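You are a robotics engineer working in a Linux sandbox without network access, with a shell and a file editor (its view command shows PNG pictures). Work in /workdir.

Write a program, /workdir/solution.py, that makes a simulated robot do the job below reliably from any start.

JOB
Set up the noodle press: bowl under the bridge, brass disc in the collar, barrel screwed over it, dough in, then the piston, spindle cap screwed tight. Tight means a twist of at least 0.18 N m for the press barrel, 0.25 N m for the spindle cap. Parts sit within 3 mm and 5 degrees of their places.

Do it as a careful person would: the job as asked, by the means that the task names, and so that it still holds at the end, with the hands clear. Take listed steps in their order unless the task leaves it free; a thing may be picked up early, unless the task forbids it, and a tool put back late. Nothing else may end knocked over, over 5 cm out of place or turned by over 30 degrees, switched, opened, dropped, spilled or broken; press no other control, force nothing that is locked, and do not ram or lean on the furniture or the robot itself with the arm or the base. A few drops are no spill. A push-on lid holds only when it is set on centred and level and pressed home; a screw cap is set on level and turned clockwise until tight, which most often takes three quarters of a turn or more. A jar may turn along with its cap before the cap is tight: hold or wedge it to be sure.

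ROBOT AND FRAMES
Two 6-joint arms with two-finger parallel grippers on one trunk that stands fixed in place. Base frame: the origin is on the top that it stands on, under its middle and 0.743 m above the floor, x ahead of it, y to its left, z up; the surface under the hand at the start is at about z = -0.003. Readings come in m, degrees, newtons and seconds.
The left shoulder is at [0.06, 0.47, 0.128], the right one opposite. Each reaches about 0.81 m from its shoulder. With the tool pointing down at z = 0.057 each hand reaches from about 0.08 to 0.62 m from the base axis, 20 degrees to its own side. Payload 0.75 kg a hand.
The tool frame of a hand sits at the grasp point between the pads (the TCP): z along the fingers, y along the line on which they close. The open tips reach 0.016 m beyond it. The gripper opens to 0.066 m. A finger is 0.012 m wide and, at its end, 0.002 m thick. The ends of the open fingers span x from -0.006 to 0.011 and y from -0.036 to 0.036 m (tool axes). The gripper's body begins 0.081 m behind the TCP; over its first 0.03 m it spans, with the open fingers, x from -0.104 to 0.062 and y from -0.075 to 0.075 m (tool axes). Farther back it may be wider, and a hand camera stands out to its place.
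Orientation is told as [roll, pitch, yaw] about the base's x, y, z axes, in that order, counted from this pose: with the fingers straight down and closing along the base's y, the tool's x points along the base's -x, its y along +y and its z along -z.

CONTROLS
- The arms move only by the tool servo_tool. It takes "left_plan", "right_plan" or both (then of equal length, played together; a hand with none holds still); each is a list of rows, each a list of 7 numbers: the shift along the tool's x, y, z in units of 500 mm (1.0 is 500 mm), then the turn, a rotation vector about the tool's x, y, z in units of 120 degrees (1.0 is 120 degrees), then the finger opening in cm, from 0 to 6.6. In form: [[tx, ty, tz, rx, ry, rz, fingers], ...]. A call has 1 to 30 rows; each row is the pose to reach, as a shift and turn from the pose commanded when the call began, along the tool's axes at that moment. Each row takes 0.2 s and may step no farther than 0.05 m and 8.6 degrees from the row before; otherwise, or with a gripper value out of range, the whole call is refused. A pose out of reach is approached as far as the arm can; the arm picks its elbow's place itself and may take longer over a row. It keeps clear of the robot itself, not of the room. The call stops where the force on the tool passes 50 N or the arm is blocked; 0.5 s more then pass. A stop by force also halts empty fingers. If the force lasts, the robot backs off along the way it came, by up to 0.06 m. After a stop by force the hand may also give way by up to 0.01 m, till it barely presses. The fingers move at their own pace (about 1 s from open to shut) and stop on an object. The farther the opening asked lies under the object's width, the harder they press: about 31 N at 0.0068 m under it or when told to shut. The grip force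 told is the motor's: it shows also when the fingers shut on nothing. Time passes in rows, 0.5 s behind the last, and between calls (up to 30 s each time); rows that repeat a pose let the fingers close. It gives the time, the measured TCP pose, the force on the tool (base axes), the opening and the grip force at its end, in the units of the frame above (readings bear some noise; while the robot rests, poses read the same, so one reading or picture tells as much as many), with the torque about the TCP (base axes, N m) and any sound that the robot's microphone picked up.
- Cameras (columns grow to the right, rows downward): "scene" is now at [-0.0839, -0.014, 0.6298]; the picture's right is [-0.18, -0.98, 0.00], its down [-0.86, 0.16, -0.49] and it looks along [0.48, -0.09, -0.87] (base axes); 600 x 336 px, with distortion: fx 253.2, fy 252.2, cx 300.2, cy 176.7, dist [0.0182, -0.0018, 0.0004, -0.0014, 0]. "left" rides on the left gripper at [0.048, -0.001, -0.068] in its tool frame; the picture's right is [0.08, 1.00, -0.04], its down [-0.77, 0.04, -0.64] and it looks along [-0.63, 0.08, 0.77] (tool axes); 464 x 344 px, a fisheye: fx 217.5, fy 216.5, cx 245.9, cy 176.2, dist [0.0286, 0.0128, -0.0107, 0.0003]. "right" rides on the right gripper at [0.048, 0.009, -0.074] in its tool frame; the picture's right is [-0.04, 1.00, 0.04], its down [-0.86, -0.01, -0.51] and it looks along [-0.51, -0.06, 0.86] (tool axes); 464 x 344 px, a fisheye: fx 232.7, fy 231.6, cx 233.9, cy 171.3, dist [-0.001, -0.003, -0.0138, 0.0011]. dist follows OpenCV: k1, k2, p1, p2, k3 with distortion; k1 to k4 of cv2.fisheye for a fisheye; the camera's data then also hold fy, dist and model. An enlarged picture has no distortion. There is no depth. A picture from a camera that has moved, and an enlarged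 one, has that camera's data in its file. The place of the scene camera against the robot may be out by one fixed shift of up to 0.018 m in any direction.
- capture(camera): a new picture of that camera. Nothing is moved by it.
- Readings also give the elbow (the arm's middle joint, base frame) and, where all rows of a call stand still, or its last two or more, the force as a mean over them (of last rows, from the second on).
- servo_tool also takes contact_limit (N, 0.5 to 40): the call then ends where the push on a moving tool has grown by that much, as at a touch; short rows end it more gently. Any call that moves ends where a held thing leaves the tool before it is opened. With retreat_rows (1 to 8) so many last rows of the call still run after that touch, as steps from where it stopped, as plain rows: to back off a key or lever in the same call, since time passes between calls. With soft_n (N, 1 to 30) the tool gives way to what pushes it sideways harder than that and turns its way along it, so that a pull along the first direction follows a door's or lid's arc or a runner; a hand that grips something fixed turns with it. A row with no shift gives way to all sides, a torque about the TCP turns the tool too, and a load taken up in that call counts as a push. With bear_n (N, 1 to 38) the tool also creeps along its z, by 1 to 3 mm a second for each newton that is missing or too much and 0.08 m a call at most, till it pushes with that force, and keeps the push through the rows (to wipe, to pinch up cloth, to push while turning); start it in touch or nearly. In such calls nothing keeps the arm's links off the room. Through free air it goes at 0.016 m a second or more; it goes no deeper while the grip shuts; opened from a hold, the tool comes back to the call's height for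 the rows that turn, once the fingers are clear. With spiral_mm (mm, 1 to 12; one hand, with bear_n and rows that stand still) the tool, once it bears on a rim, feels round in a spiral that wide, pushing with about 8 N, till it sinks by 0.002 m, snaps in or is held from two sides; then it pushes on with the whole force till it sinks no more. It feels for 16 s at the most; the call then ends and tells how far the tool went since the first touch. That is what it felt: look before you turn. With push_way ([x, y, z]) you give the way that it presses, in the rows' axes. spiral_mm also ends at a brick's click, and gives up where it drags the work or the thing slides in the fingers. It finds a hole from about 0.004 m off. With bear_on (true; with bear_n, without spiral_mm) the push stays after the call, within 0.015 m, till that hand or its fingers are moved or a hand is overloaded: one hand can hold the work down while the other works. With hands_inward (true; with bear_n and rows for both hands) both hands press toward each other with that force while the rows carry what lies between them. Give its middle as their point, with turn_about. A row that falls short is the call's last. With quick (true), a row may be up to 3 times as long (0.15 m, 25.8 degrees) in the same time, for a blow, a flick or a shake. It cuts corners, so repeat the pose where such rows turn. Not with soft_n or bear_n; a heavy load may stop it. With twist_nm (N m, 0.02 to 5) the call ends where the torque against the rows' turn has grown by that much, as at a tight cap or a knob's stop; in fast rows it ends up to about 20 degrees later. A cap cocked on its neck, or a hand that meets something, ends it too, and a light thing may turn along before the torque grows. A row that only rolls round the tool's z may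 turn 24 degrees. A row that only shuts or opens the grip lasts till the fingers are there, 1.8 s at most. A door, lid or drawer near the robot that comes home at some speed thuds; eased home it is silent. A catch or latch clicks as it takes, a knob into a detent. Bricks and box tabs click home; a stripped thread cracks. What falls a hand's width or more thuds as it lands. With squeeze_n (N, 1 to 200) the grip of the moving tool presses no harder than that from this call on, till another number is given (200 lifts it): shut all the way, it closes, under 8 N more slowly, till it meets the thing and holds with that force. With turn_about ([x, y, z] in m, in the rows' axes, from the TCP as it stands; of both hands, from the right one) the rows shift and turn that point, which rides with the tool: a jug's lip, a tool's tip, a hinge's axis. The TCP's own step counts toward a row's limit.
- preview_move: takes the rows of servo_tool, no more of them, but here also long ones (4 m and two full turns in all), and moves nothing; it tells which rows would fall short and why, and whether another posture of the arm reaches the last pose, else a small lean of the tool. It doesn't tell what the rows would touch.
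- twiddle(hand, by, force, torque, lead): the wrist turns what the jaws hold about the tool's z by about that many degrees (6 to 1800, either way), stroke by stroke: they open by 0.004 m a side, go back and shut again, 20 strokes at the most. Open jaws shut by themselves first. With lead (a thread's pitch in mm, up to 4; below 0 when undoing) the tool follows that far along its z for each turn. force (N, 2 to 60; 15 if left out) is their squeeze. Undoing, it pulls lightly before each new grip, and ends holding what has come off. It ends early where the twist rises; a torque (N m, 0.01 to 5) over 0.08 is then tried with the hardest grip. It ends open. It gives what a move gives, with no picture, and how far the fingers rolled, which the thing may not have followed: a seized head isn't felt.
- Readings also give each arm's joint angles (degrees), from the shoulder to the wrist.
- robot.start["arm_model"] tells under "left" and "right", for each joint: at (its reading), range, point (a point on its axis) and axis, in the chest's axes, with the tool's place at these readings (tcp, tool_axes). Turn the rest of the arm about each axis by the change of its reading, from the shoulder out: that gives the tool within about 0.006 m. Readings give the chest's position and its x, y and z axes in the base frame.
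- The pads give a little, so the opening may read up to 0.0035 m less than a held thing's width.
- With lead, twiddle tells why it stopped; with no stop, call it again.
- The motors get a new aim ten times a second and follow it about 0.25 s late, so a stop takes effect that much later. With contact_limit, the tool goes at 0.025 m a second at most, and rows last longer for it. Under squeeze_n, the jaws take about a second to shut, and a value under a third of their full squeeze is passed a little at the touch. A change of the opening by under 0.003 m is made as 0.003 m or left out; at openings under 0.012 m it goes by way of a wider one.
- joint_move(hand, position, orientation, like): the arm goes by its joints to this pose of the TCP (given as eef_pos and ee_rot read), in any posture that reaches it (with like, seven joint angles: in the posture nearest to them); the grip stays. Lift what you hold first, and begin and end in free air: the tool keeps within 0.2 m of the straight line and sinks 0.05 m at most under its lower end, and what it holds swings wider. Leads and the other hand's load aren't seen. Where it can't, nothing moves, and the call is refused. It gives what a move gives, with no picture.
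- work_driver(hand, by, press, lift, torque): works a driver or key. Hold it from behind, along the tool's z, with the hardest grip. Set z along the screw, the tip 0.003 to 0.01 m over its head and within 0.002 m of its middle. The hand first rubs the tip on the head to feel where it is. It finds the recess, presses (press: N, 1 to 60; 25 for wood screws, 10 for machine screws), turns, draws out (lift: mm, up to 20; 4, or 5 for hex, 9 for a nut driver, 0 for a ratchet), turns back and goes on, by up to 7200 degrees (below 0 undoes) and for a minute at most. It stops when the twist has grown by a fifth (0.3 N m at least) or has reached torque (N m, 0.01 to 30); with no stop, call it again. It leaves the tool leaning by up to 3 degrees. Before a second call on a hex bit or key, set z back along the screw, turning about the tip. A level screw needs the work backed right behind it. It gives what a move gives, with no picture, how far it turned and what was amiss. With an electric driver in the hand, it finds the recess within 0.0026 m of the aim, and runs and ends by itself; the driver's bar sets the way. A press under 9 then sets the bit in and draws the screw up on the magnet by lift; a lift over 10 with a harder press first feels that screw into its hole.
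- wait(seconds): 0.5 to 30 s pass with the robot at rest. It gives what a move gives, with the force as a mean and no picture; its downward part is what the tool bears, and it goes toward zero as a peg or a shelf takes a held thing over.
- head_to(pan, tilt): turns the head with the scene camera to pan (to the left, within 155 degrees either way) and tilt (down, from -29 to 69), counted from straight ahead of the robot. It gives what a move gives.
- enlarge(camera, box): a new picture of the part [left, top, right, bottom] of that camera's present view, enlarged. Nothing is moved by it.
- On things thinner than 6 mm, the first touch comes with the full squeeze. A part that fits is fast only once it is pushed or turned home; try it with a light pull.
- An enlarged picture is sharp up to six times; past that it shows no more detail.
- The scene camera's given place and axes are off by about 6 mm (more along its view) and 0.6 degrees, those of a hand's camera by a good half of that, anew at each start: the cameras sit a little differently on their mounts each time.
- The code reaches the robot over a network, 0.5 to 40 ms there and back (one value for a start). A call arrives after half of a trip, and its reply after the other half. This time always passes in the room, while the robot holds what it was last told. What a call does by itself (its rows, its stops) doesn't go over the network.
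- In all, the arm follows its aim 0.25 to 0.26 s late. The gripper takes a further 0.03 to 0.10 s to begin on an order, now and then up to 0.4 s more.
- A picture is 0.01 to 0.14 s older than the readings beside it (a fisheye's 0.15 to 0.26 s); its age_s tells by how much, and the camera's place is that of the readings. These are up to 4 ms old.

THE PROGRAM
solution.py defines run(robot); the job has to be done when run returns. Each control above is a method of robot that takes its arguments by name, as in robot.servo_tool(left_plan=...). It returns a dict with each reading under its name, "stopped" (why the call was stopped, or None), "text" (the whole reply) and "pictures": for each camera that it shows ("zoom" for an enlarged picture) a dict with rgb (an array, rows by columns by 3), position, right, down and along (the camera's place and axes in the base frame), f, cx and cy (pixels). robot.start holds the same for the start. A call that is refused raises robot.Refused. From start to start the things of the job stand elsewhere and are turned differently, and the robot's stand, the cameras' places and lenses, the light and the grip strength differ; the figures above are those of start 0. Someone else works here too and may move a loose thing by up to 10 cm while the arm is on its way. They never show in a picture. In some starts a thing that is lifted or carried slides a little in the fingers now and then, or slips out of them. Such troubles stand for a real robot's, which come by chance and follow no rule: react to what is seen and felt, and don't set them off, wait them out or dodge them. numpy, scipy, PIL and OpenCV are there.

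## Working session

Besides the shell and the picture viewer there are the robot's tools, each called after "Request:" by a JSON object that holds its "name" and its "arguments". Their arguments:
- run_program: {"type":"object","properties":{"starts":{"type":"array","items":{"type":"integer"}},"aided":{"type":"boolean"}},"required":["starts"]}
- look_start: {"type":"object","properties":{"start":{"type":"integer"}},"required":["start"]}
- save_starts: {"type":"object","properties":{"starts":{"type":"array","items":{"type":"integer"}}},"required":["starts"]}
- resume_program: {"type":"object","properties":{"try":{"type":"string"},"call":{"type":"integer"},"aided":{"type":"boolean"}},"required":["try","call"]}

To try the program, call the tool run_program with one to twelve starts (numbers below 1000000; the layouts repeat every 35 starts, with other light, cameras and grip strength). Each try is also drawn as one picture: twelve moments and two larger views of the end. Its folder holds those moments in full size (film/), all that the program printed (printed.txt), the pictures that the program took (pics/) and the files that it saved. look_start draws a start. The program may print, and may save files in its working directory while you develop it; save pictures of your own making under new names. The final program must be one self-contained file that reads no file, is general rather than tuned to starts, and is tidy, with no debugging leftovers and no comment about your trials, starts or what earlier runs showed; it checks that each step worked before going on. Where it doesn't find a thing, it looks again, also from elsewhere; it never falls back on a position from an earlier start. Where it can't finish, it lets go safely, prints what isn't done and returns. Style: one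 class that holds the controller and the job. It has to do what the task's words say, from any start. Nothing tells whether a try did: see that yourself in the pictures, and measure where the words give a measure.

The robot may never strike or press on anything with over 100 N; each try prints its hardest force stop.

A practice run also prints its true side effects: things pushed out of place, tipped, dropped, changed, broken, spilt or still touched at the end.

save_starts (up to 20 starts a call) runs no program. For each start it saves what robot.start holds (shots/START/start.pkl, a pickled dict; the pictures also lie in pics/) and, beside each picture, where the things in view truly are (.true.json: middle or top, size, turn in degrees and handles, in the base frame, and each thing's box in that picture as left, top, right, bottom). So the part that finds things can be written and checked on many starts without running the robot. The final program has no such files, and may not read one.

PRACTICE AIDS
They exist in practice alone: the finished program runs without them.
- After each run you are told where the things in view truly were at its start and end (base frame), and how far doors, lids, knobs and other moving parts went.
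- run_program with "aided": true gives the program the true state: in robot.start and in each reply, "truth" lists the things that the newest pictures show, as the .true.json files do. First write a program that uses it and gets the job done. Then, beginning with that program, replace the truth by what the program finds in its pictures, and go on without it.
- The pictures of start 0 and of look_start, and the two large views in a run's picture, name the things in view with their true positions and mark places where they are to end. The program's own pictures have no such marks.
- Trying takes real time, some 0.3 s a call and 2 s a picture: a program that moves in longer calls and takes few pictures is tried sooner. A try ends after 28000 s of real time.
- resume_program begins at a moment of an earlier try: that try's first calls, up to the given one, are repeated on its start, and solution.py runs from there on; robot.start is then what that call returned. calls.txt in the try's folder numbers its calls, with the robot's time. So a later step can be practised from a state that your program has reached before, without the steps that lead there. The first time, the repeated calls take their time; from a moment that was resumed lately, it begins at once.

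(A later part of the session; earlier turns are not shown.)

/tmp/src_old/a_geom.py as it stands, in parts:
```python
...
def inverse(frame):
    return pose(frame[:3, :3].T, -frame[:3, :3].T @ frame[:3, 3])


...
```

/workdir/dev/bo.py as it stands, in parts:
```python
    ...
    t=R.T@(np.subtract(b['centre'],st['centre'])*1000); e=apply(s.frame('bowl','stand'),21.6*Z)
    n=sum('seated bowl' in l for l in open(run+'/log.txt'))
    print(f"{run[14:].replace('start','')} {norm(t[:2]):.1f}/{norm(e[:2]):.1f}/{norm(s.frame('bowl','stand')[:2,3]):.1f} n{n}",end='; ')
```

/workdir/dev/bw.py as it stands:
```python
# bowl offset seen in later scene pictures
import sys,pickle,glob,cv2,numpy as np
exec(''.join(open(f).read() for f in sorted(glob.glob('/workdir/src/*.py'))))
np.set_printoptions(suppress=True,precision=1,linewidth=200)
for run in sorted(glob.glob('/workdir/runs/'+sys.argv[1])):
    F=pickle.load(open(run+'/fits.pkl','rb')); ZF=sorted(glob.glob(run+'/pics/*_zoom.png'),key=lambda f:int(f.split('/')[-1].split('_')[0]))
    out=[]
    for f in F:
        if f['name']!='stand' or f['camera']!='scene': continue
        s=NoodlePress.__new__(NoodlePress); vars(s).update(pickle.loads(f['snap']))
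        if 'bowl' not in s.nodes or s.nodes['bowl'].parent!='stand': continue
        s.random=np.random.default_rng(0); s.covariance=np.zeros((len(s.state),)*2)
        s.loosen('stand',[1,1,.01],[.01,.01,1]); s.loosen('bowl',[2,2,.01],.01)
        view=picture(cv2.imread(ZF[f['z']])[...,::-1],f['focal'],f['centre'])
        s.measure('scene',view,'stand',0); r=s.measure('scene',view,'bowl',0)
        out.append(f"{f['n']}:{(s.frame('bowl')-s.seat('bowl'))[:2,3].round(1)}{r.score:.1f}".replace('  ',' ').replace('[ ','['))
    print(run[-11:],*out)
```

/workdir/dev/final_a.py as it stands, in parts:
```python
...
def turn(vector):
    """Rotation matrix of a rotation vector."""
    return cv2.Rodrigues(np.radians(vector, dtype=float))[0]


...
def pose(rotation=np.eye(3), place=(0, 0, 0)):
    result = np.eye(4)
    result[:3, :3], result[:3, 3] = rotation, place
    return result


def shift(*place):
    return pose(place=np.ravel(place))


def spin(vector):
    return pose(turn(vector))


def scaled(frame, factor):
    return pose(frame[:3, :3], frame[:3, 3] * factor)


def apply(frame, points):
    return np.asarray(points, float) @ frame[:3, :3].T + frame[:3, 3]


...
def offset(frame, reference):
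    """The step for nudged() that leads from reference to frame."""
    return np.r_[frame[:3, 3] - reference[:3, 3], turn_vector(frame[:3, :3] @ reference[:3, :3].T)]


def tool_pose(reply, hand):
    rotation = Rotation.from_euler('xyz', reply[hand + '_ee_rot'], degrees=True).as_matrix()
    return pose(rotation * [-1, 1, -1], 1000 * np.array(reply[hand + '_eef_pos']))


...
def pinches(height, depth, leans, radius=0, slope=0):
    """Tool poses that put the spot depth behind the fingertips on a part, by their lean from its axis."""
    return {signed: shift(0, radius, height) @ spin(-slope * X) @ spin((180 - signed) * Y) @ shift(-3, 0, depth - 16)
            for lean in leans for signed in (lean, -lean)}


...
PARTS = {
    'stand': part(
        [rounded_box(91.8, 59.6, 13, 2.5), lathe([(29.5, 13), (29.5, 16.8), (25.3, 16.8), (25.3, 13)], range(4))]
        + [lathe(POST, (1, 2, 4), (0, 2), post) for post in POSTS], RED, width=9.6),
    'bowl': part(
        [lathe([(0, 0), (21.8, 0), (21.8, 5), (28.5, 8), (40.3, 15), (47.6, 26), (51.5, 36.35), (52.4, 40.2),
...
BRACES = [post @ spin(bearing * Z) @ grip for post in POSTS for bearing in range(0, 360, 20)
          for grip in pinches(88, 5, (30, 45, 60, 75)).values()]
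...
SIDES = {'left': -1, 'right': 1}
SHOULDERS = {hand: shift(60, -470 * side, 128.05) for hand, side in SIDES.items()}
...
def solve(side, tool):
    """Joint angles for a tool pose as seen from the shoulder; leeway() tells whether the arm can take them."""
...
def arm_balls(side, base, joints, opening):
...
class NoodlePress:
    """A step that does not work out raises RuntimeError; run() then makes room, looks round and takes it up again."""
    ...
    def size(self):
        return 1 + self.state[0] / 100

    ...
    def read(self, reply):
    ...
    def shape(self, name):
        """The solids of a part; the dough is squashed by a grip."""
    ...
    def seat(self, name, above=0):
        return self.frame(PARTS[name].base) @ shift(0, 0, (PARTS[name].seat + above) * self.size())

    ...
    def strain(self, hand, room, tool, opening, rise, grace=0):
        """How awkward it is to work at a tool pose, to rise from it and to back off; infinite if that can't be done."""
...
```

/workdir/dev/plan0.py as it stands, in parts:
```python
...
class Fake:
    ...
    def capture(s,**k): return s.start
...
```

```bash
cd /workdir && cat dev/tail.py; python3 -c "
import cv2,numpy as np
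ims=[cv2.imread(f'runs/033_start124/pics/{n}_zoom.png') for n in (253,256,282,284)]
ims=[cv2.resize(i,(640,int(640*i.shape[0]/i.shape[1]))) for i in ims]
h=max(i.shape[0] for i in ims)
ims=[np.pad(i,((0,h-i.shape[0]),(0,0),(0,0))) for i in ims]
cv2.imwrite('/tmp/m124.png',np.vstack([np.hstack(ims[:2]),np.hstack(ims[2:])]))"
```

```text
import pickle,time,traceback,os
np.set_printoptions(suppress=True,precision=2,linewidth=200)
TRUE={'noodle press stand':'stand','blue-rimmed bowl':'bowl','press bridge':'bridge','brass noodle disc':'disc','rice dough roll':'dough','green piston':'piston','press barrel':'barrel','spindle cap':'cap','slotted steel disc':'steel disc'}
def tpose(t):
    c=np.array(t['centre'])*1000; R=turn(t['yaw']*Z)
    if t['tilt']>45: R=R@turn(t['tilt']*X)
    return pose(R,c-R[:,2]*t['size'][2]*500)
class Spy:
    def __init__(s,r): s._r=r; s.start=r.start; s.Refused=r.Refused; s.n=0; s.z=-1; s.truth={}; s.last=r.start; s.t=0; s.take(r.start)
    def take(s,r):
        s.fresh=set()
        for t in r.get('truth') or []: s.truth[TRUE.get(t['name'],t['name'])]=t; s.fresh.add(TRUE.get(t['name']))
        if 'left_width' in r: s.last=r; s.t=r['time']
    def __getattr__(s,k):
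        def f(**kw):
            s.n+=1
            try: r=getattr(s._r,k)(**kw)
            except s.Refused as e: LOG('REFUSED',s.n,k,e); raise
            s.z+=k=='enlarge'; s.take(r)
            if k=='servo_tool':
                x=[l for l in r['text'].split('\n') if l and not l.startswith(('time','left_','right_','chest','head','left joints','right joints','stops so far'))]
                if x: LOG('TEXT',s.n,x)
            return r
        return f
LOGF=[]; TW=[]
def LOG(*a):
    if not LOGF: LOGF.append(open('log.txt','w'))
    import re; print(re.sub(' +',' ',' '.join(map(str,a))).replace('[ ','[').replace(' ]',']'),file=LOGF[0],flush=True)
class Dev(NoodlePress):
    def __init__(s,robot):
        s.fits=[]; s.moves=[]; s.t0=time.time(); super().__init__(Spy(robot))
    def err(s,name):
        t=s.robot.truth.get(name)
        if not t or name not in s.robot.fresh: return ''
        T=s.frame(name); c=apply(T,[0,0,PARTS[name].skin[:,2].max()/2*s.size()])
        return f"err {(c-np.array(t['centre'])*1000).round(1)} tilt {angle(T[:3,2],Z):.1f}/{t['tilt']}"
    def measure(s,camera,view,name,*a,**k):
        g=s.sighting(camera,name); shape=s.shape(name)
        sl=s.slopes(lambda:s.sighting(camera,name)); sp=sl@s.covariance@sl.T
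        snap=pickle.dumps({k:getattr(s,k) for k in('state','nodes','arms','board')})
        f=super().measure(camera,view,name,*a,**k)
        LOG(f'  {s.robot.n} look {camera} {name} {"sc" if f.good else "BAD"} {f.score:.2f} sh {f.share:.2f} odd {f.oddness:.0f}',f.surprise.round(1),s.err(name))
        s.fits.append(dict(n=s.robot.n,z=s.robot.z,camera=camera,name=name,guess=g,spread=sp,fit=vars(f),focal=view.focal,centre=view.centre,snap=snap,parent=s.nodes[name].parent,truth=s.robot.truth.get(name) if name in s.robot.fresh else None,px=trace(view,shape,f.place).pixels.astype(np.float32)))
        return f
    def move(s,hand,path,touching=False):
        a=s.arms[hand]; q0=a.reading; want=path[-1]-s.joints(hand)+a.reading; c0=a.command
        try: super().move(hand,path,touching)
        finally:
            e=offset(chain(a.side,a.reading)[0],chain(a.side,want)[0]); m=offset(chain(a.side,want)[0],chain(a.side,q0)[0])
            LOG(f'  {s.robot.n} move {hand} n{len(path)} t{s.robot.t}',m[:3].round(),'miss',e.round(1),'F',np.round(s.robot.last[hand+'_contact_force']),'w',round(a.width,1))
            s.moves.append(dict(h=hand,q0=q0,want=want,q=a.reading,c0=c0,c=a.command,n=len(path),touching=touching,load=a.load,F=s.robot.last[hand+'_contact_force'],M=s.robot.last[hand+'_ft_torque'],call=s.robot.n))
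    def send(s,hand,*a,**k):
        super().send(hand,*a,**k); TW.append(round(100*s.arms[hand].twist))
    def wind(s,hand,*a):
        TW.clear(); o=OTHER[hand]; p=s.frame(o)
        try: return super().wind(hand,*a)
        finally: LOG(f'= {s.robot.n} wind n{len(TW)} med{np.median(TW or [0]):.0f} max{max(TW or [0])}',*TW[-14 if max(TW or [0])>14 else -1:],'| F',np.round(s.robot.last[hand+'_contact_force']),'brace',offset(s.frame(o),p)[:3].round())
    def settle(s,hand,tool,spot,onward,*a,**k):
        n=s.robot.n; r=super().settle(hand,tool,spot,onward,*a,**k); LOG(f'  {s.robot.n} settled in {s.robot.n-n}',offset(s.frame(hand)@shift(spot),tool@shift(spot)).round(1)); return r
    def grip(s,hand,opening,**k):
        r=super().grip(hand,opening,**k); LOG(f'  {s.robot.n} grip {hand} {opening:.1f} -> {s.arms[hand].width:.1f}',s.robot.last[hand+'_grip_force']); return r
    def seated(s,name,*a,**k):
        r=super().seated(name,*a,**k); p=inverse(s.seat(name))@s.frame(name); LOG(f'= {s.robot.n} seated {name} {r}',p[:3,3].round(1),round(angle(p[:3,2],Z),1)); return r
    def route(s,name,*a,**k):
        r=super().route(name,*a,**k); LOG(f'= route {name} cost {r[0]:.1f}',r[1] and (r[1].hand,round(180-angle(r[1].grip[:3,2],Z))),None if r[2] is None else r[2][:3,3]); return r
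    def seek(s,camera,names):
        super().seek(camera,names); LOG(f'= {s.robot.n} seek {camera}',[(n,s.frame(n)[:3,3].round().tolist(),round(angle(s.frame(n)[:3,2],Z))) if n in s.parts() else (n,None) for n in names])
    def check_bracket(s,hand):
        r=super().check_bracket(hand); LOG(f'= {s.robot.n} bracket {hand} {r}',s.state[s.nodes[hand+' camera'].slot].round(1)); return r
    def calibrate(s,hand):
        super().calibrate(hand); LOG(f'= {s.robot.n} calibrated {hand}',*[s.state[s.nodes[hand+k].slot][:6].round(1) for k in('',' base',' camera')])
    def plan_screwing(s,name):
        r=super().plan_screwing(name); LOG(f'= {s.robot.n} screwing {name}',r[0],len(r[1]),round(180-angle(r[1][0][:3,2],Z)),r[2] is not None and (round(180-angle(r[2][:3,2],Z)),r[2][2,0]>0)); return r
    def stroke(s,hand,name,grips):
        r=super().stroke(hand,name,grips); LOG(f'= {s.robot.n} stroke',*r,(inverse(s.seat(name))@s.frame(name))[:3,3].round(1)); return r
    def guarded(s,f):
        try: return f()
        except RuntimeError as e: LOG(f'== {s.robot.n} t{s.robot.t} SETBACK',str(e)[:90].split(';')[0],*dict.fromkeys([x.name for x in traceback.extract_tb(e.__traceback__)][2:])); raise
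    def make_room(s): return s.guarded(super().make_room)
    def advance(s):
        s.checkpoint(s.todo[0]); return s.guarded(super().advance)
    def note(s,*a): LOG(f'== {s.robot.n} t{s.robot.t} real{time.time()-s.t0:.0f} cpu{time.process_time():.0f} top{s.top():.1f} size{s.size():.3f}',*a)
    def checkpoint(s,tag):
        s.note('checkpoint',tag); pickle.dump(({k:v for k,v in vars(s).items() if k not in('robot','fits','moves','t0')},{c:{k:(v if k!='rgb' else v.shape) for k,v in p.items()} for c,p in s.robot.start['pictures'].items()},s.robot.n),open(f'ck_{s.robot.n}_{tag}.pkl','wb'))
    def save(s): pickle.dump(s.fits,open('fits.pkl','wb')); pickle.dump(s.moves,open('moves.pkl','wb'))
def tr(s,*names):
    s.robot.capture(camera='scene'); LOG('   truth',[(n,(np.array(s.robot.truth[n]['centre'])*1000).round().tolist(),s.robot.truth[n]['yaw'],s.robot.truth[n]['tilt']) for n in names if n in s.robot.fresh])
def restore(robot):
    import base64,zlib
    d,p,n=pickle.loads(zlib.decompress(base64.b64decode(CK))); s=Dev.__new__(Dev); vars(s).update(d); s.fits=[]; s.moves=[]; s.t0=time.time()
    for v in p.values(): v['rgb']=np.zeros(v['rgb'],np.uint8)
    s.robot=Spy(robot); s.robot.n=n; s.robot.start={**robot.start,'pictures':p}; return s
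def main(s): s.run()
def run(robot):
    s=restore(robot) if 'CK' in globals() else Dev(robot)
    try: main(s)
    except Exception: LOG(traceback.format_exc()); print(traceback.format_exc()[-600:])
    s.note('end',s.todo); s.save()
```

View /tmp/m124.png

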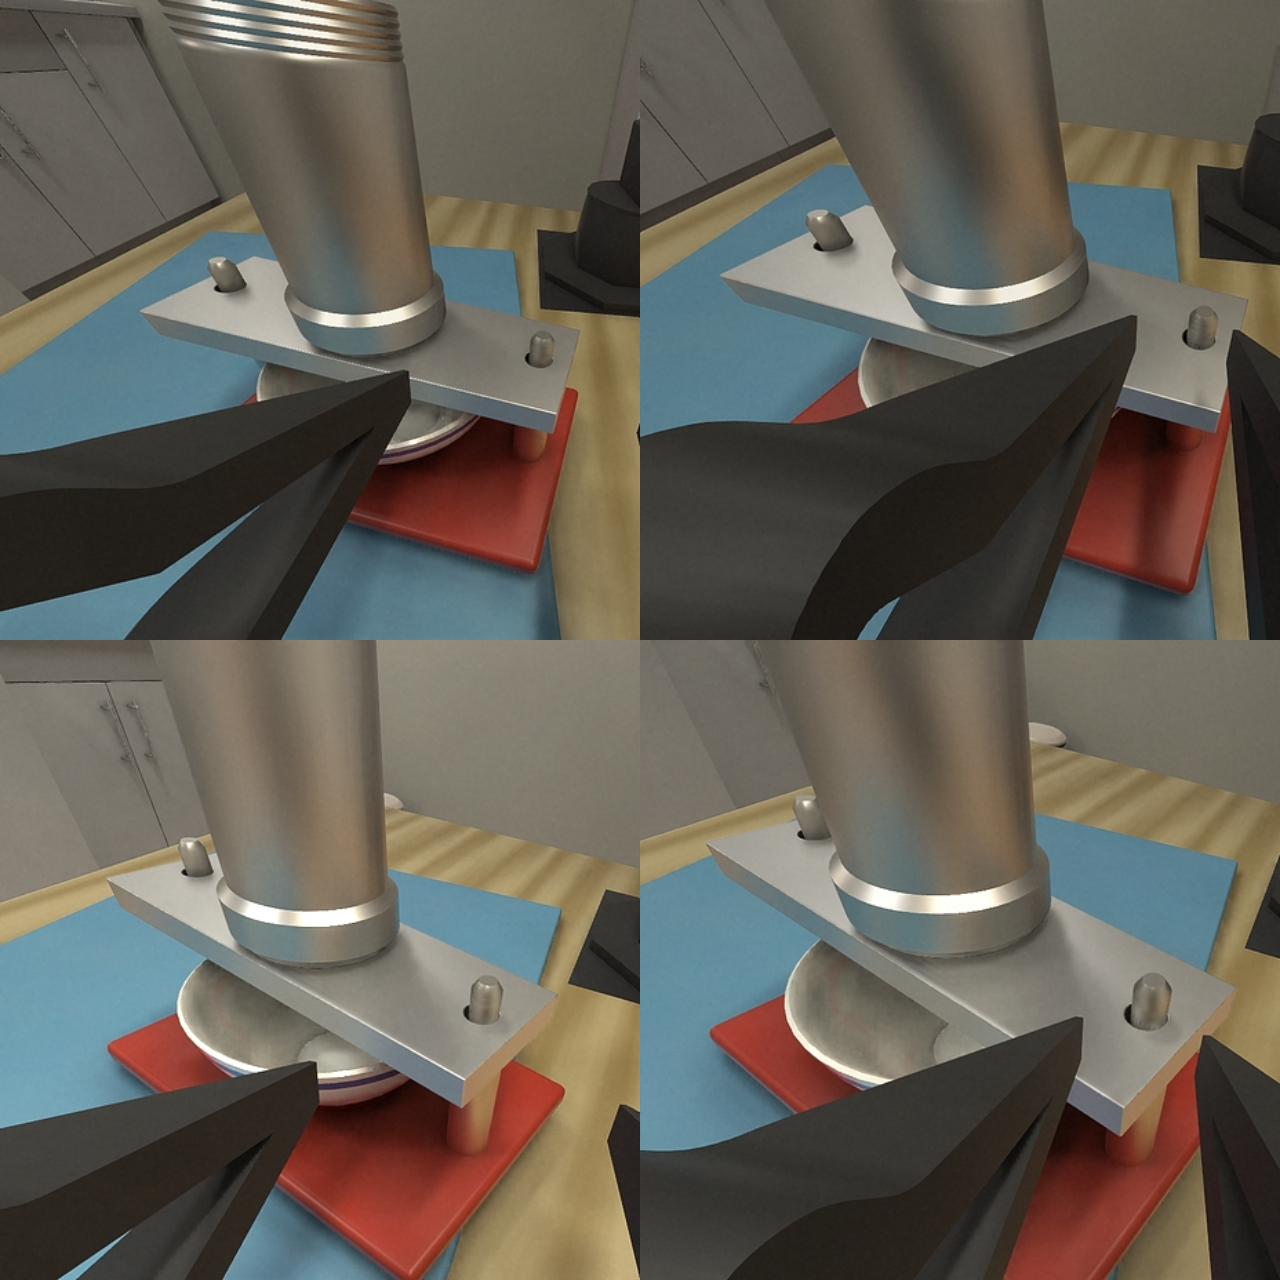

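View /workdir/runs/033_start124/film/07_509s.png

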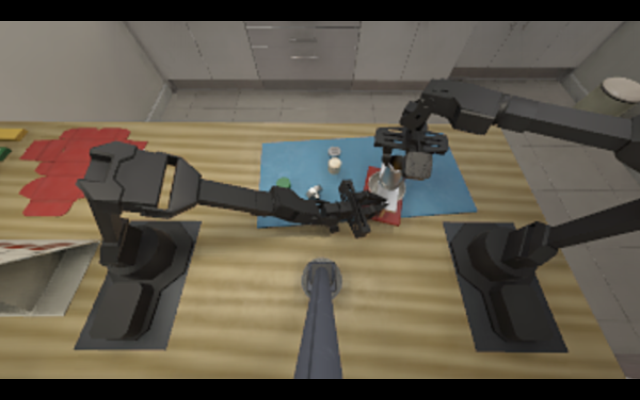

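```bash
cd /workdir && cat > solution.py <<'EOF'
def run(robot):
    print(robot.start['text'][:1500])
    r = robot.capture(camera='scene')
    for t in r.get('truth') or []:
        if 'gift' not in t['name']: print(t['name'], t['centre'], t['yaw'], t['tilt'])
    raise SystemExit('probe only')
EOF
python3 dev/bw.py '03[12]*' 2>&1 | cut -c1-260
```

```text
031_start27 108:[-0.3 -0.4]0.7 152:[-0.5 -0.4]0.7 192:[-0.4 -0.5]0.7 228:[-0.6 -0.4]0.7 381:[-0.5 -0.4]0.7 419:[-0.4 -0.5]0.7 454:[-0.4 -0.4]0.7 486:[-0.4 -0.6]0.7
031_start28 87:[-0.4 -0.3]0.6 128:[-0.5 -0.6]0.9 168:[-0.7 -0.7]0.9 207:[-0.9 -0.9]0.9 418:[-1.1 -0.7]0.9 454:[-1.4 -0.7]0.9 489:[-1.6 -0.6]0.9 520:[-1.8 -0.6]0.9
031_start30 106:[-0.6 1.3]0.6 147:[-0.5 1.3]0.8 184:[-0.5 1.3]0.8 201:[-0.7 1.4]0.8 238:[-0.7 1.4]0.8 431:[-0.9 1.4]0.8 468:[-0.8 1.2]0.8 500:[-0.7 1.3]0.8 513:[-0.7 1.3]0.8 546:[-0.7 1.3]0.8
031_start31 116:[-0.1 1.3]0.5 156:[0. 1.3]0.6 192:[0. 1.4]0.6 232:[0.1 1.4]0.6 412:[-0.1 1.5]0.6 451:[0.1 1.5]0.6 486:[0.1 1.4]0.6 517:[0.1 1.3]0.6
031_start32 100:[-0.1 0.5]0.6 149:[-0.1 0.5]0.9 187:[-0.1 0.5]0.8 202:[-0.2 0.5]0.9 239:[-0.2 0.6]0.9 439:[-0.2 0.4]0.9 477:[-0.3 0.4]0.9 484:[-0.3 0.5]0.9 530:[-0.3 0.5]0.9 570:[-0.3 0.5]0.9
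031_start33 91:[-0.5 -1.2]0.6 130:[-0.9 -1.4]0.6 167:[-0.8 -1.3]0.6 206:[-1.2 -1.4]0.6 405:[-1. -1.5]0.6 441:[-0.7 -1.2]0.6 474:[-0.8 -1. ]0.6 510:[-0.6 -1.3]0.6
031_start36 102:[-2.4 1.2]0.6 138:[-2.7 1.2]0.6 159:[-2.6 1.1]0.7 206:[-2.7 1.1]0.7 244:[-2.6 1.1]0.6 444:[-2.7 1.3]0.6 481:[-2.5 1.1]0.6 514:[-2.4 1.2]0.6 530:[-2.4 1.2]0.6 561:[-2.4 1. ]0.6
031_start47 88:[1. 1.]0.6 128:[1.6 0.9]0.9 166:[1.7 1. ]0.9 202:[1.7 1. ]0.9 396:[1.8 1.3]0.9 430:[1.8 1.1]0.9 464:[1.7 1.1]0.9 481:[1.8 1.1]0.9 519:[1.8 1.1]0.9
031_start48 91:[1.3 0.8]0.5 131:[1. 0.8]0.7 168:[1. 0.8]0.7 206:[1. 0.7]0.7 400:[1. 0.7]0.7 436:[1. 0.7]0.7 470:[1. 0.7]0.7 506:[1.1 0.7]0.7
031_start51 94:[-0.6 -0. ]0.6 134:[-0.6 -0.3]0.9 157:[-0.9 -0.5]0.8 200:[-0.9 -0.4]0.8 215:[-0.9 -0.4]0.9 251:[-0.9 -0.2]0.9 450:[-1. -0.3]0.9 486:[-1.2 -0.5]0.9 520:[-1.1 -0.5]0.9 552:[-1.2 -0.6]0.9
031_start57 88:[0.9 0.1]0.7 130:[0.8 0.1]0.8 168:[0.8 0.1]0.8 188:[0.8 0.1]0.8 234:[0.6 0.1]0.8 398:[0.5 0. ]0.8 433:[0.6 0.1]0.8 467:[0.6 0.1]0.8 502:[0.6 0.1]0.8
032_start37 84:[0.4 1.1]0.5 104:[0.3 1.2]0.5 148:[0.7 1. ]0.8 187:[0.3 1.2]0.8 226:[0.1 1. ]0.8 423:[0.3 1. ]0.8 458:[0.1 1. ]0.8 493:[0. 1.]0.8 527:[-0.1 1. ]0.8
032_start38 89:[2.1 0.8]0.6 128:[2.6 0.7]0.9 165:[2.7 0.5]0.9 203:[2.8 0.4]0.9 398:[2.7 0.3]0.9 432:[3. 0.3]0.9 465:[3.2 0.4]0.9 498:[3.2 0.3]0.9
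032_start41 83:[-1. -2.1]0.6 109:[-1.1 -2. ]0.6 148:[0.5 -1.3]0.7 185:[0.5 -1.3]0.7 221:[0.4 -1.5]0.7 375:[0.6 -1.3]0.7 410:[0.4 -1.4]0.7 445:[0.5 -1.5]0.7 480:[0.6 -1.5]0.7
032_start44 89:[-0.5 0.7]0.7 126:[-0.2 0.7]0.9 161:[-0.6 0.7]0.9 199:[-1.1 0.6]0.9 433:[-1.5 0.7]0.9 467:[-1.4 0.5]0.9 500:[-1.4 0.5]0.9 531:[-1.5 0.4]0.9 604:[-2.5 -0.8]0.8 768:[-2.9 -0.8]0.8
032_start50 90:[-0.3 0.4]0.6 135:[-0.5 0.1]0.6 173:[-0.7 0.2]0.6 198:[-0.6 0.3]0.6 236:[-0.8 0.4]0.7 426:[-0.7 0.3]0.7 463:[-0.7 0.4]0.7 485:[-0.7 0.4]0.7 520:[-0.7 0.4]0.7 542:[-0.7 0.4]0.7 587:[-0.9 0.7]0.7
032_start52 92:[-0.4 0. ]0.5 130:[-0.3 -0.2]0.8 171:[-0.5 -0.4]0.8 208:[-0.5 -0.4]0.9 399:[-0.6 -0.3]0.9 432:[-0.7 -0.4]0.9 467:[-0.6 -0.5]0.9 501:[-0.6 -0.5]0.9
032_start65 92:[-0.4 -0.2]0.6 128:[-0.4 -0.1]0.8 164:[-0.4 -0.2]0.8 200:[-0.6 -0.1]0.8 405:[-0.7 -0.4]0.8 442:[-0.8 -0.2]0.8 475:[-0.7 -0.2]0.8 586:[-0.7 -0.2]0.8
032_start67 91:[0. 0.8]0.5 99:[-0.  0.9]0.5 115:[-0.  0.8]0.6 172:[-0.1 0.7]0.8 254:[-0.1 0.7]0.8 337:[-0.1 0.9]0.9 541:[-0.2 0.9]0.9 579:[-0.3 0.8]0.9 613:[-0.4 0.8]0.9 649:[-0.4 0.8]0.9
032_start70 99:[1.5 1.2]0.6 136:[1.4 1.5]0.8 146:[1.4 1.6]0.8 191:[1.4 1.5]0.8 209:[1.4 1.5]0.8 238:[1.2 1.4]0.8 279:[1.2 1.4]0.8 486:[1.2 1.3]0.8 522:[1.2 1.3]0.8 557:[1.2 1.3]0.8 591:[1.3 1.3]0.8
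032_start71 88:[0.6 1.6]0.6 126:[0.2 1.5]0.7 164:[0.2 1.5]0.7 202:[0.2 1.5]0.6 414:[0.1 1.6]0.6 450:[0.2 1.5]0.6 484:[0. 1.6]0.6 517:[0.1 1.4]0.6
032_start83 120:[1.3 1. ]0.6 159:[1.1 1.2]0.7 195:[1.1 1.2]0.7 231:[1.2 1.1]0.7 428:[1. 1.1]0.7 468:[1.1 1. ]0.7 504:[1.1 1.1]0.7 538:[1.2 1. ]0.7
032_start86 131:[-0.3 -0.3]0.6 179:[-0.7 -0.6]0.8 228:[-1.1 -0.9]0.8 294:[-0.7 -0.5]0.8 339:[-1. -0.4]0.9 544:[-1.5 -0.5]0.9 578:[-1.6 -0.6]0.9 613:[-1.4 -0.7]0.9 660:[-1.4 -1.1]0.9
```

Request:
{"name": "resume_program", "arguments": {"try": "033_start124", "call": 231, "aided": true}}

```text
start 124: the program crashed; ended at 357 s after 1 calls; force stops 1, the hardest at 52 N; side effects: np cap is still touched; picture: runs/034_start124/film.png
truly, at the start (base frame, m): noodle press stand middle [0.252, -0.189, 0.056], turned -15.0 degrees; blue-rimmed bowl middle [0.247, -0.374, 0.032], turned -80.0 degrees; press bridge middle [0.377, -0.369, 0.019], turned -68.0 degrees; brass noodle disc middle [0.455, 0.042, 0.017], turned -180.0 degrees; rice dough roll middle [0.348, -0.039, 0.032], turned -131.0 degrees; green piston middle [0.281, 0.123, 0.022], turned 138.0 degrees; press barrel middle [0.336, 0.31, 0.027], turned 116.0 degrees; spindle cap middle [0.209, 0.033, 0.03], turned -53.0 degrees; slotted steel disc middle [0.418, -0.041, 0.017], turned 95.0 degrees; blue board middle [0.332, -0.128, 0.005], turned 95.0 degrees
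truly, at the end (base frame, m): noodle press stand middle [0.252, -0.189, 0.056], turned -15.0 degrees; blue-rimmed bowl middle [0.253, -0.189, 0.046], turned -94.0 degrees; press bridge middle [0.252, -0.189, 0.088], turned -15.0 degrees; brass noodle disc middle [0.253, -0.188, 0.099], turned -164.0 degrees; rice dough roll middle [0.348, -0.039, 0.032], turned -131.0 degrees; green piston middle [0.281, 0.123, 0.022], turned 138.0 degrees; press barrel middle [0.252, -0.189, 0.14], turned 30.0 degrees; spindle cap middle [0.204, 0.0, 0.03], turned -55.0 degrees; blue board middle [0.332, -0.128, 0.005], turned 95.0 degrees; slotted steel disc middle [0.418, -0.041, 0.017], turned 95.0 degrees
truly, parts that move: red gift box left inner wall turns from 90 (shut) to 0 (open) degrees: -0 at the start, -0 to -0 on the way, -0 at the end; red gift box left wall top turns from 90 (shut) to 0 (open) degrees: -0 at the start, -0 to -0 on the way, -0 at the end; red gift box left back ear turns from 90 (shut) to 0 (open) degrees: 0 at the start, 0 to 0 on the way, 0 at the end; red gift box left outer wall turns from 90 (shut) to 0 (open) degrees: -0 at the start, -0 to -0 on the way, -0 at the end; red gift box left lid wing turns from 90 (shut) to 0 (open) degrees: 0 at the start, 0 to 0 on the way, 0 at the end; red gift box left front ear turns from 90 (shut) to 0 (open) degrees: -0 at the start, -0 to -0 on the way, -0 at the end
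time: 356.8
left_eef_pos: [0.1831, -0.1389, 0.1189]
left_ee_rot: [-3.8, 76.8, 80.5]
left_contact_force: [0.2, 0.0, 2.9]
left_ft_torque: [0.38, -0.02, -0.06]
left_width: 0.0242
left_grip_force: 0.1
left_joint angles: [71.1, 31.2, 0.0, 98.0, 133.6, 33.9, 34.3]
left_elbow: [0.1271, 0.2749, 0.3539]
right_eef_pos: [0.3319, -0.4519, 0.2608]
right_ee_rot: [-1.4, 0.8, 4.6]
right_contact_force: [0.4, 0.0, 1.2]
right_ft_torque: [-0.01, 0.18, 0.0]
right_width: 0.0655
right_grip_force: 0.1
right_joint angles: [4.9, -15.6, 0.0, 100.3, -1.4, 96.2, 0.1]
right_elbow: [0.0369, -0.4721, 0.4329]
left joints allow a turn about the tool's z of: [210.0, -140.0]
chest position: [-0.0, 0.0001, 0.1279]
chest axes: [[1.0, 0.0, 0.0], [0.0, 1.0, 0.0], [0.0, 0.0, 1.0]]
head pan, tilt: [0.1, 62.0]
stops so far: 1, the hardest at 52 N
stopped in row 3 (left hand): the force on the tool passed its limit at 52 N (the readings are from after the stop); the commanded pose is now the measured one
noodle press stand [0.252, -0.189, 0.056] -15.0 0
blue-rimmed bowl [0.253, -0.189, 0.046] -94.0 0
press bridge [0.252, -0.189, 0.088] -15.0 0
brass noodle disc [0.253, -0.188, 0.099] -164.0 0
rice dough roll [0.348, -0.039, 0.032] -131.0 0
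green piston [0.281, 0.123, 0.022] 138.0 0
press barrel [0.252, -0.189, 0.14] 30.0 0
spindle cap [0.204, 0.0, 0.03] -55.0 103
blue board [0.332, -0.128, 0.005] 95.0 0
slotted steel disc [0.418, -0.041, 0.017] 95.0 0
probe only
```

```bash
cd /workdir && cp dev/final_a.py solution.py && python3 -c "
import cv2,numpy as np
i=cv2.imread('runs/034_start124/film.png'); print(i.shape)
ims=[cv2.imread(f'runs/033_start124/pics/{n}_zoom.png') for n in (246,247,248,249,250,267,268,269,270,271)]
ims=[cv2.resize(i,(256,256)) for i in ims]
cv2.imwrite('/tmp/m124.png',np.vstack([np.hstack(ims[:5]),np.hstack(ims[5:]),i[-400:]]))"; ls runs/034_start124/film runs/034_start124/pics
```

```text
(1000, 1280, 3)
runs/034_start124/film:
00_0s.png
01_31s.png
02_64s.png
03_88s.png
04_107s.png
05_128s.png
06_166s.png
07_199s.png
08_234s.png
09_275s.png
10_325s.png
11_357s.png

runs/034_start124/pics:
265_scene.json
265_scene.png
```

View /tmp/m124.png

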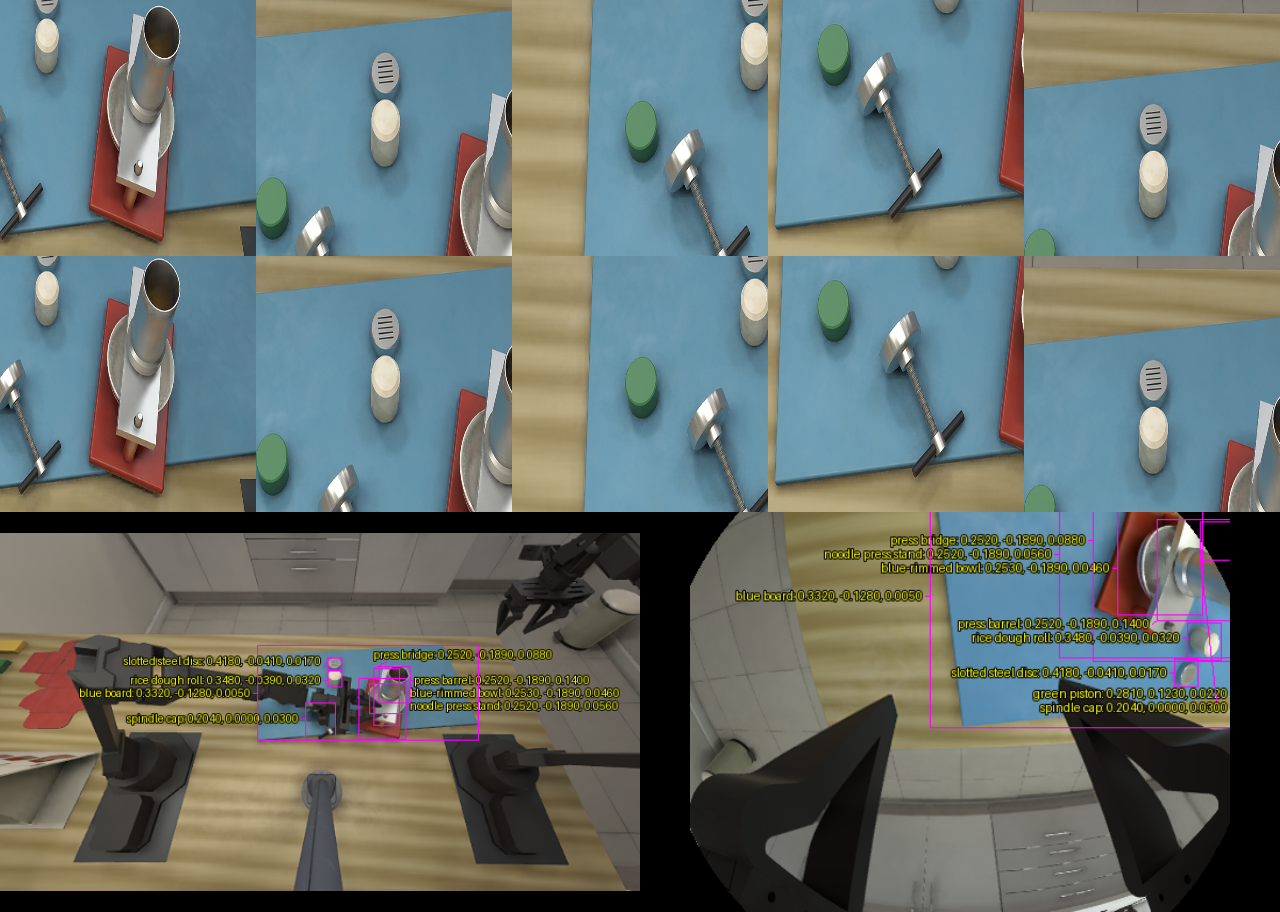

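```bash
cd /workdir && cat > /tmp/c124.py <<'EOF'
import glob
exec(''.join(open(f).read() for f in sorted(glob.glob('/workdir/src/*.py'))))
np.set_printoptions(suppress=True,precision=1,linewidth=200)
def tp(c,yaw,tilt,h):
    R=turn(yaw*Z)@turn(tilt*X); return pose(R,np.array(c)-R[:,2]*h/2)
stand=tp([252,-189,56],-15,0,91); cap=tp([209,33,30],-53,103,104.5)
P=apply(cap,PARTS['cap'].skin); P[:,2]-=P[:,2].min()-10; print(P.min(0),P.max(0),cap[:3,2])
tree=cKDTree(P)
rd=tool_pose({'left_ee_rot':[-3.8,76.8,80.5],'left_eef_pos':[0.1831,-0.1389,0.1189]},'left')
b=min(BRACES,key=lambda b:norm(offset(stand@b,rd))); print(offset(stand@b,rd))
for back in range(0,60,5):
    j=solve(-1,inverse(SHOULDERS['left'])@stand@b@shift(0,0,-back)); B=arm_balls(-1,SHOULDERS['left'],j,24)
    g=tree.query(B[:,:3])[0]-B[:,3]; print(back,g.min().round(1),B[g.argmin()])
EOF
python3 /tmp/c124.py; for r in runs/02[89]* runs/03[012]*; do [ -f $r/log.txt ] && echo ${r:5} $(grep "seated bowl" $r/log.txt | sed 's/= //; s/seated bowl//; s/True/T/; s/False/F/' | tr '\n' '|'); done | cut -c1-200
```

```text
[146.  -28.4  10. ] [267.3  86.4  68.5] [-0.8 -0.6 -0.2]
[  0.6 -20.2 -20.5   1.9   0.7   0.8]
0 0.3 [196.  -19.1  53.3  30. ]
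5 1.4 [204.7 -34.2  32.9  13. ]
10 0.5 [205.1 -29.4  34.2  13. ]
15 1.1 [205.5 -24.5  35.5  13. ]
20 1.1 [186.  -18.   36.8  13. ]
25 1.9 [186.5 -13.2  38.1  13. ]
30 3.4 [186.9  -8.4  39.4  13. ]
35 3.0 [198.9  14.5  62.3  30. ]
40 2.8 [199.3  19.4  63.6  30. ]
45 3.1 [199.8  24.2  64.9  30. ]
50 3.7 [200.2  29.   66.2  30. ]
55 4.6 [189.   15.7  45.8  13. ]
028_start12 77 T [-1.3 -0.8 0.1] 0.1|83 T [-1.4 0.3 -0.7] 0.7|
028_start14 77 F [-2.9 -0. 0.9] 0.6|79 F [-3.1 0.5 1.] 0.7|81 F [-3.4 1.1 7.7] 0.9|83 F [-2.8 0.3 15.] 0.5|95 T [-0.3 0.2 0.7] 0.2|101 T [0.8 -0.9 0.1] 0.5|
028_start18 81 F [-0.5 3.9 0.7] 1.3|83 F [-1. 4.6 0.9] 1.2|85 F [1. 3.8 3.5] 1.1|87 F [0.4 3.5 14.] 0.8|95 T [-0.6 1.7 -0.] 0.2|101 F [1. 2.5 -0.2] 0.9|136 T [1.5 -0.4 0.5] 0.1|142 T [1.1 -0.1 -0.2] 0
028_start20 78 T [-1.1 0.4 0.4] 0.4|84 T [-1.4 1.6 -0.1] 0.1|
028_start23 74 T [0.2 -0.5 0.4] 0.5|80 T [0.3 0.9 -0.5] 1.0|
028_start29 77 T [1. -0.3 0.] 0.9|83 T [1.1 -0.5 -0.4] 0.6|
028_start3 77 T [-0.9 -1.1 0.7] 0.2|83 T [-0.7 -0.6 -0.3] 0.9|
028_start5 98 T [1.2 -0.6 0.4] 0.2|104 T [1.4 -0.4 0.] 0.4|
028_start6 75 F [1.8 -1.6 0.5] 0.3|77 F [2.1 -2.1 0.9] 0.8|79 F [3.4 -2.1 9.1] 0.5|81 F [1.9 -1.5 13.5] 0.1|88 T [1. -1.2 0.5] 0.4|94 T [1.2 -0.5 -0.1] 0.5|
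028_start7 89 T [-1.4 -1.3 0.9] 0.7|95 T [-0.3 -0.2 0.2] 0.5|
028_start8 79 T [0.3 0.9 0.6] 0.9|85 T [0.1 -0.1 -0.1] 0.6|
028_start9 76 T [-0.3 0.7 0.1] 0.2|82 T [-0.6 -2.2 -0.3] 0.9|
029_start10 109 T [-1. -0.8 0.4] 0.3|115 T [-0.7 -0. -0.4] 0.8|
029_start11 81 T [-1. 0.8 0.2] 0.4|87 T [-1.9 0.9 -0.4] 0.2|
029_start16 77 T [-0. -1.7 0.5] 0.5|83 T [-0. -1. -0.5] 0.7|
029_start17 78 T [1. 1.6 0.1] 0.1|84 T [0.7 0.5 -0.7] 1.1|
029_start19 74 T [-0.7 -0.3 0.6] 0.8|80 T [-0. -0.5 0.1] 0.4|
029_start2 81 T [0.5 1. 0.9] 0.9|87 T [-0.4 -0.1 0.] 0.4|
029_start21 78 T [-0.3 0.4 0.5] 0.2|84 T [-0.4 0. -0.] 0.5|
029_start22 77 T [0.6 0.2 0.5] 0.7|83 T [-0. 0.1 -0.1] 0.4|
029_start24 80 T [-0.1 1.6 -0.] 0.0|86 T [-0.5 1.8 -0.5] 0.8|
029_start25 77 T [0.2 2. 0.6] 0.4|83 T [0.1 1.1 -0.] 0.6|
029_start34 78 T [-0.2 -0.3 0.1] 0.5|84 T [-0. -0.6 -0.3] 0.9|
029_start39 76 F [1.8 -1.1 -0.2] 0.1|78 F [2.4 -1.8 -0.1] 0.1|80 F [0.8 -1.7 3.5] 1.2|82 F [3.4 -0.8 14.7] 0.2|89 T [0.9 -1.5 -0.2] 0.2|95 T [0.3 -1. -0.8] 0.8|
030_start22
031_start27 99 T [-0.2 1.3 1.] 1.5|105 T [0.3 0. -0.] 0.5|
031_start28 78 T [0.7 0.1 0.4] 0.3|84 T [0.1 -0.5 -0.5] 0.7|
031_start30 97 T [-1.3 -0.5 0.3] 0.5|103 T [-0.3 -1. -0.5] 0.7|
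031_start31 79 F [1.9 2.6 0.] 0.2|81 F [1.9 3.1 0.2] 0.8|83 F [1.3 3.8 2.6] 0.8|85 F [2.1 3.6 12.9] 0.9|93 F [0.6 3.2 0.2] 0.2|95 F [0.8 3.7 0.3] 0.1|97 F [0.5 2.9 5.6] 0.6|99 F [-0.3 2.9 10.5] 0.8|10
031_start32 77 F [2.5 0.6 0.5] 0.3|79 F [2.6 0.7 0.7] 0.5|81 F [2.4 -0.2 3.8] 0.6|83 F [1.9 -0.6 14.2] 0.3|90 T [1.1 1.4 0.5] 0.6|96 T [0.3 0.1 -0.] 0.5|
031_start33 82 T [0.7 1.1 0.7] 0.4|88 T [1.3 0.1 0.1] 0.6|
031_start36 78 F [-1.3 1.6 0.2] 0.4|80 F [-1.8 2.1 0.5] 0.8|82 F [-1.2 2.7 4.] 0.7|84 F [-0.9 2.7 13.8] 0.3|93 T [-1.2 -1.1 0.2] 0.4|99 T [-1.3 -1.7 -0.4] 0.4|
031_start47 78 T [0.8 1.8 0.5] 0.3|84 T [0.9 0.6 -0.2] 0.6|
031_start48 81 T [-1.8 0.6 0.3] 1.3|87 T [-1.4 0.5 -0.7] 0.4|
031_start51 83 T [0.1 1.4 0.3] 0.5|89 T [-0. 0.5 -0.3] 0.5|
031_start57 79 T [0.8 1.6 0.4] 0.5|85 T [0.1 1.5 -0.1] 0.4|
032_start37 75 T [-1.3 -1.2 0.6] 1.0|81 T [-1.2 -1.2 0.1] 0.5|
032_start38 80 T [-1.6 -1.1 0.8] 0.1|86 T [-1.5 -0.5 0.2] 0.9|
032_start41 74 T [-0.9 0.8 0.3] 0.4|80 T [-0.4 0.7 -0.4] 0.6|
032_start44 79 T [0.9 -0.9 0.2] 0.2|85 T [0.9 -0.3 -0.4] 0.7|
032_start50 81 T [0.6 1.1 0.3] 0.8|87 T [0.1 0.5 -0.2] 0.7|
032_start52 82 T [0.4 1.1 -0.] 0.3|88 T [0.2 0.2 -0.7] 0.9|
032_start65 83 T [0.6 -0.4 0.4] 0.4|89 T [-0. -0.2 -0.] 0.4|
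032_start67 81 T [-0.8 -0.5 0.1] 0.2|87 T [-0.3 -0.6 0.1] 0.6|
032_start70 77 F [2.5 0.9 0.8] 0.7|79 F [3.5 1.2 1.] 1.1|81 F [0.8 -0.3 5.6] 0.7|83 F [2.5 2.1 14.7] 0.5|90 T [1.6 -0.1 0.7] 0.7|96 T [1.7 -0.5 -0.2] 0.6|
032_start71 79 T [-1.6 1.1 0.2] 0.3|85 T [-1.5 1.2 -0.6] 0.5|
032_start83 80 F [-0.4 2.2 0.3] 0.2|82 F [-0.9 2.3 0.6] 0.6|84 F [1.7 2.4 3.] 0.8|86 F [-1.6 2.7 15.] 0.3|96 F [-1.4 2. 0.5] 0.5|98 F [-1.7 2. 0.6] 0.6|100 F [-1.7 1.4 5.2] 0.7|102 F [-0.7 2.3 12.1] 0
032_start86 122 T [-1. 0.4 0.8] 1.0|128 T [-0.3 0.2 0.1] 0.4|
```

```bash
cd /workdir && cat > /tmp/nb.py <<'EOF'
import glob,pickle,sys
from multiprocessing import Pool
exec(''.join(open(f).read() for f in sorted(glob.glob('/workdir/src/*.py'))))
np.set_printoptions(suppress=True,precision=1,linewidth=200)
def one(run):
    f=sorted(glob.glob(run+'/ck_*_cap.pkl'),key=lambda f:int(f.split('_')[-2]))[-1]
    s=NoodlePress.__new__(NoodlePress); vars(s).update(pickle.load(open(f,'rb'))[0])
    out=''
    for leans in ((0,15,30,45),(0,15,30,45,60)):
        best=np.full(24,np.inf)
        for hand in SIDES:
            room=s.room(hand,but=['bowl'],partner=False)
            for i in range(24):
                for g in pinches(36,7,leans,50,18).values():
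                    for flip in (np.eye(4),shift(6,0,0)@spin(180*Z))[:1+(len(leans)>4)]:
                        best[i]=min(best[i],s.strain(hand,room,s.seat('bowl')@scaled(spin(15*i*Z)@g,s.size())@flip,26,0))
        b=np.minimum(best[:12],best[12:]); out+=' '.join('  . ' if x>99 else f'{x:4.1f}' for x in np.roll(b,5))+' | '
    return run[-11:]+' '+out
with Pool(4) as p: print('\n'.join(p.map(one,sorted(glob.glob('/workdir/runs/03[12]*')))))
EOF
python3 /tmp/nb.py; nproc
```

```text
031_start27   .    .   7.2  0.9  0.5  2.0  0.7  1.1  7.3   .    .    .  | 14.2  9.4  3.0  0.6  0.5  1.9  0.5  0.8  2.6 13.9   .    .  | 
031_start28 13.2 10.1  5.2  1.2  1.0  1.2  0.3  0.9  6.5 13.4   .    .  | 11.2  9.4  2.1  0.5  0.2  1.2  0.3  0.9  3.3 11.4   .    .  | 
031_start30   .  11.5  6.2  1.5  1.4  1.6  0.4  1.1  6.0 12.8 13.6   .  | 13.6 10.4  2.2  0.4  0.2  1.5  0.4  0.8  3.1 11.9 13.6   .  | 
031_start31   .  11.0  9.0  0.9  0.5  2.0  0.8  1.3  9.9 10.1   .    .  | 13.2 10.1  3.5  0.8  0.5  2.0  0.6  1.0  3.3  9.0   .    .  | 
031_start32   .  11.4  5.4  1.0  0.8  1.3  0.2  0.6  7.2   .    .    .  | 13.3  7.8  2.0  0.5  0.3  1.3  0.2  0.4  2.6  8.8 12.7   .  | 
031_start33   .  12.1  4.6  1.0  0.7  2.3  0.6  0.7  5.3   .    .    .  |   .  12.0  2.3  1.0  0.7  2.3  0.6  0.7  2.7 13.0   .    .  | 
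031_start36   .    .   9.8  1.1  0.6  3.6  1.0  1.3  6.7   .    .    .  |   .  12.0  3.7  0.9  0.6  3.6  0.8  1.2  3.2 13.4   .    .  | 
031_start47   .  13.3  7.0  1.2  0.9  1.0  0.2  0.6  7.8 13.8   .    .  | 13.7  9.0  2.3  0.4  0.2  1.0  0.2  0.4  2.4 10.7 12.6   .  | 
031_start48 12.9 11.4  8.8  1.6   .   2.4  0.6  1.6  6.3   .    .    .  | 12.2  9.7  3.3  1.6  1.1  2.4  0.6  1.4  5.0  9.3 13.2   .  | 
031_start51   .  11.2  7.6  1.5  1.1  2.2  0.3  1.0  7.7 12.2 13.8   .  | 12.4 11.2  2.9  0.8  0.2  2.2  0.3  1.0  4.1 12.2 13.5   .  | 
031_start57   .  11.7  9.2  1.1  0.6  1.9  0.9  1.4 10.7 12.6   .    .  |   .   9.5  4.1  0.9  0.6  1.9  0.6  1.2 10.7 12.6 13.0   .  | 
032_start37   .  11.6  8.4  1.5  0.6  2.4  1.0  1.6  6.7 13.2   .    .  | 12.0 11.4  3.1  0.8  0.3  2.4  0.8  1.5  4.8 11.8 12.1   .  | 
032_start38   .  11.5  6.2  1.1  0.9  1.5  0.3  0.7  8.5   .    .    .  | 13.6  7.8  2.3  0.4  0.2  1.5  0.3  0.4  2.7 10.0 12.3   .  | 
032_start41   .  13.4  5.0  1.7  1.5  0.9  0.1  0.4  4.6 12.3   .    .  |   .   8.8  3.3  1.6  0.7  0.9  0.1  0.3  1.8 10.4 15.3   .  | 
032_start44   .  12.1  7.7  0.9  0.5  1.9  0.7  1.2  8.5 12.8   .    .  |   .   9.4  3.3  0.6  0.5  1.9  0.5  0.8  3.0 12.8 12.8   .  | 
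032_start50   .    .   7.3  1.6  0.9  1.8  0.2  0.8  5.0   .    .    .  | 13.6   .   3.8  0.6  0.3  1.8  0.2  0.5  2.5 10.9   .    .  | 
032_start52   .  11.6  5.1  1.1  0.9  1.3  0.3  0.7  5.9 11.7   .    .  |   .  10.1  2.1  0.4  0.3  1.3  0.3  0.7  2.8 10.5   .    .  | 
032_start65   .   7.9  6.8  1.4  1.4  1.3  0.5  1.3  9.3  9.0   .    .  |   .   7.5  1.9  0.4  0.2  1.3  0.5  0.9  3.2  9.0   .    .  | 
032_start67   .  12.2  5.6  1.1  0.8  1.2  0.2  0.6  7.6   .    .    .  | 14.4  8.2  2.1  0.5  0.3  1.2  0.2  0.4  2.7  9.1 13.1   .  | 
032_start70 13.0 12.2  8.0  2.1   .   2.4  0.7  1.5  7.0   .    .    .  | 12.2 10.2  3.6  0.8  0.4  2.4  0.7  1.4  4.4 12.7   .    .  | 
032_start71   .    .   6.9  1.1  0.5  3.2  0.9  1.3  9.1   .    .    .  |   .  12.9  3.9  0.9  0.5  3.0  0.7  1.2  3.9 11.4   .    .  | 
032_start83   .  11.2  8.1   .    .   3.1  0.6  1.4  7.8 14.0   .    .  | 11.5 11.2  7.1   .   1.2  3.1  0.6  1.2  3.7 12.0   .    .  | 
032_start86 13.8 13.7  7.0  1.4  1.0  1.9  0.4  1.1  8.4 13.1   .    .  | 10.7  8.9  3.0  0.7  0.2  1.9  0.4  1.0  4.9 11.6 12.8   .  | 
2
```

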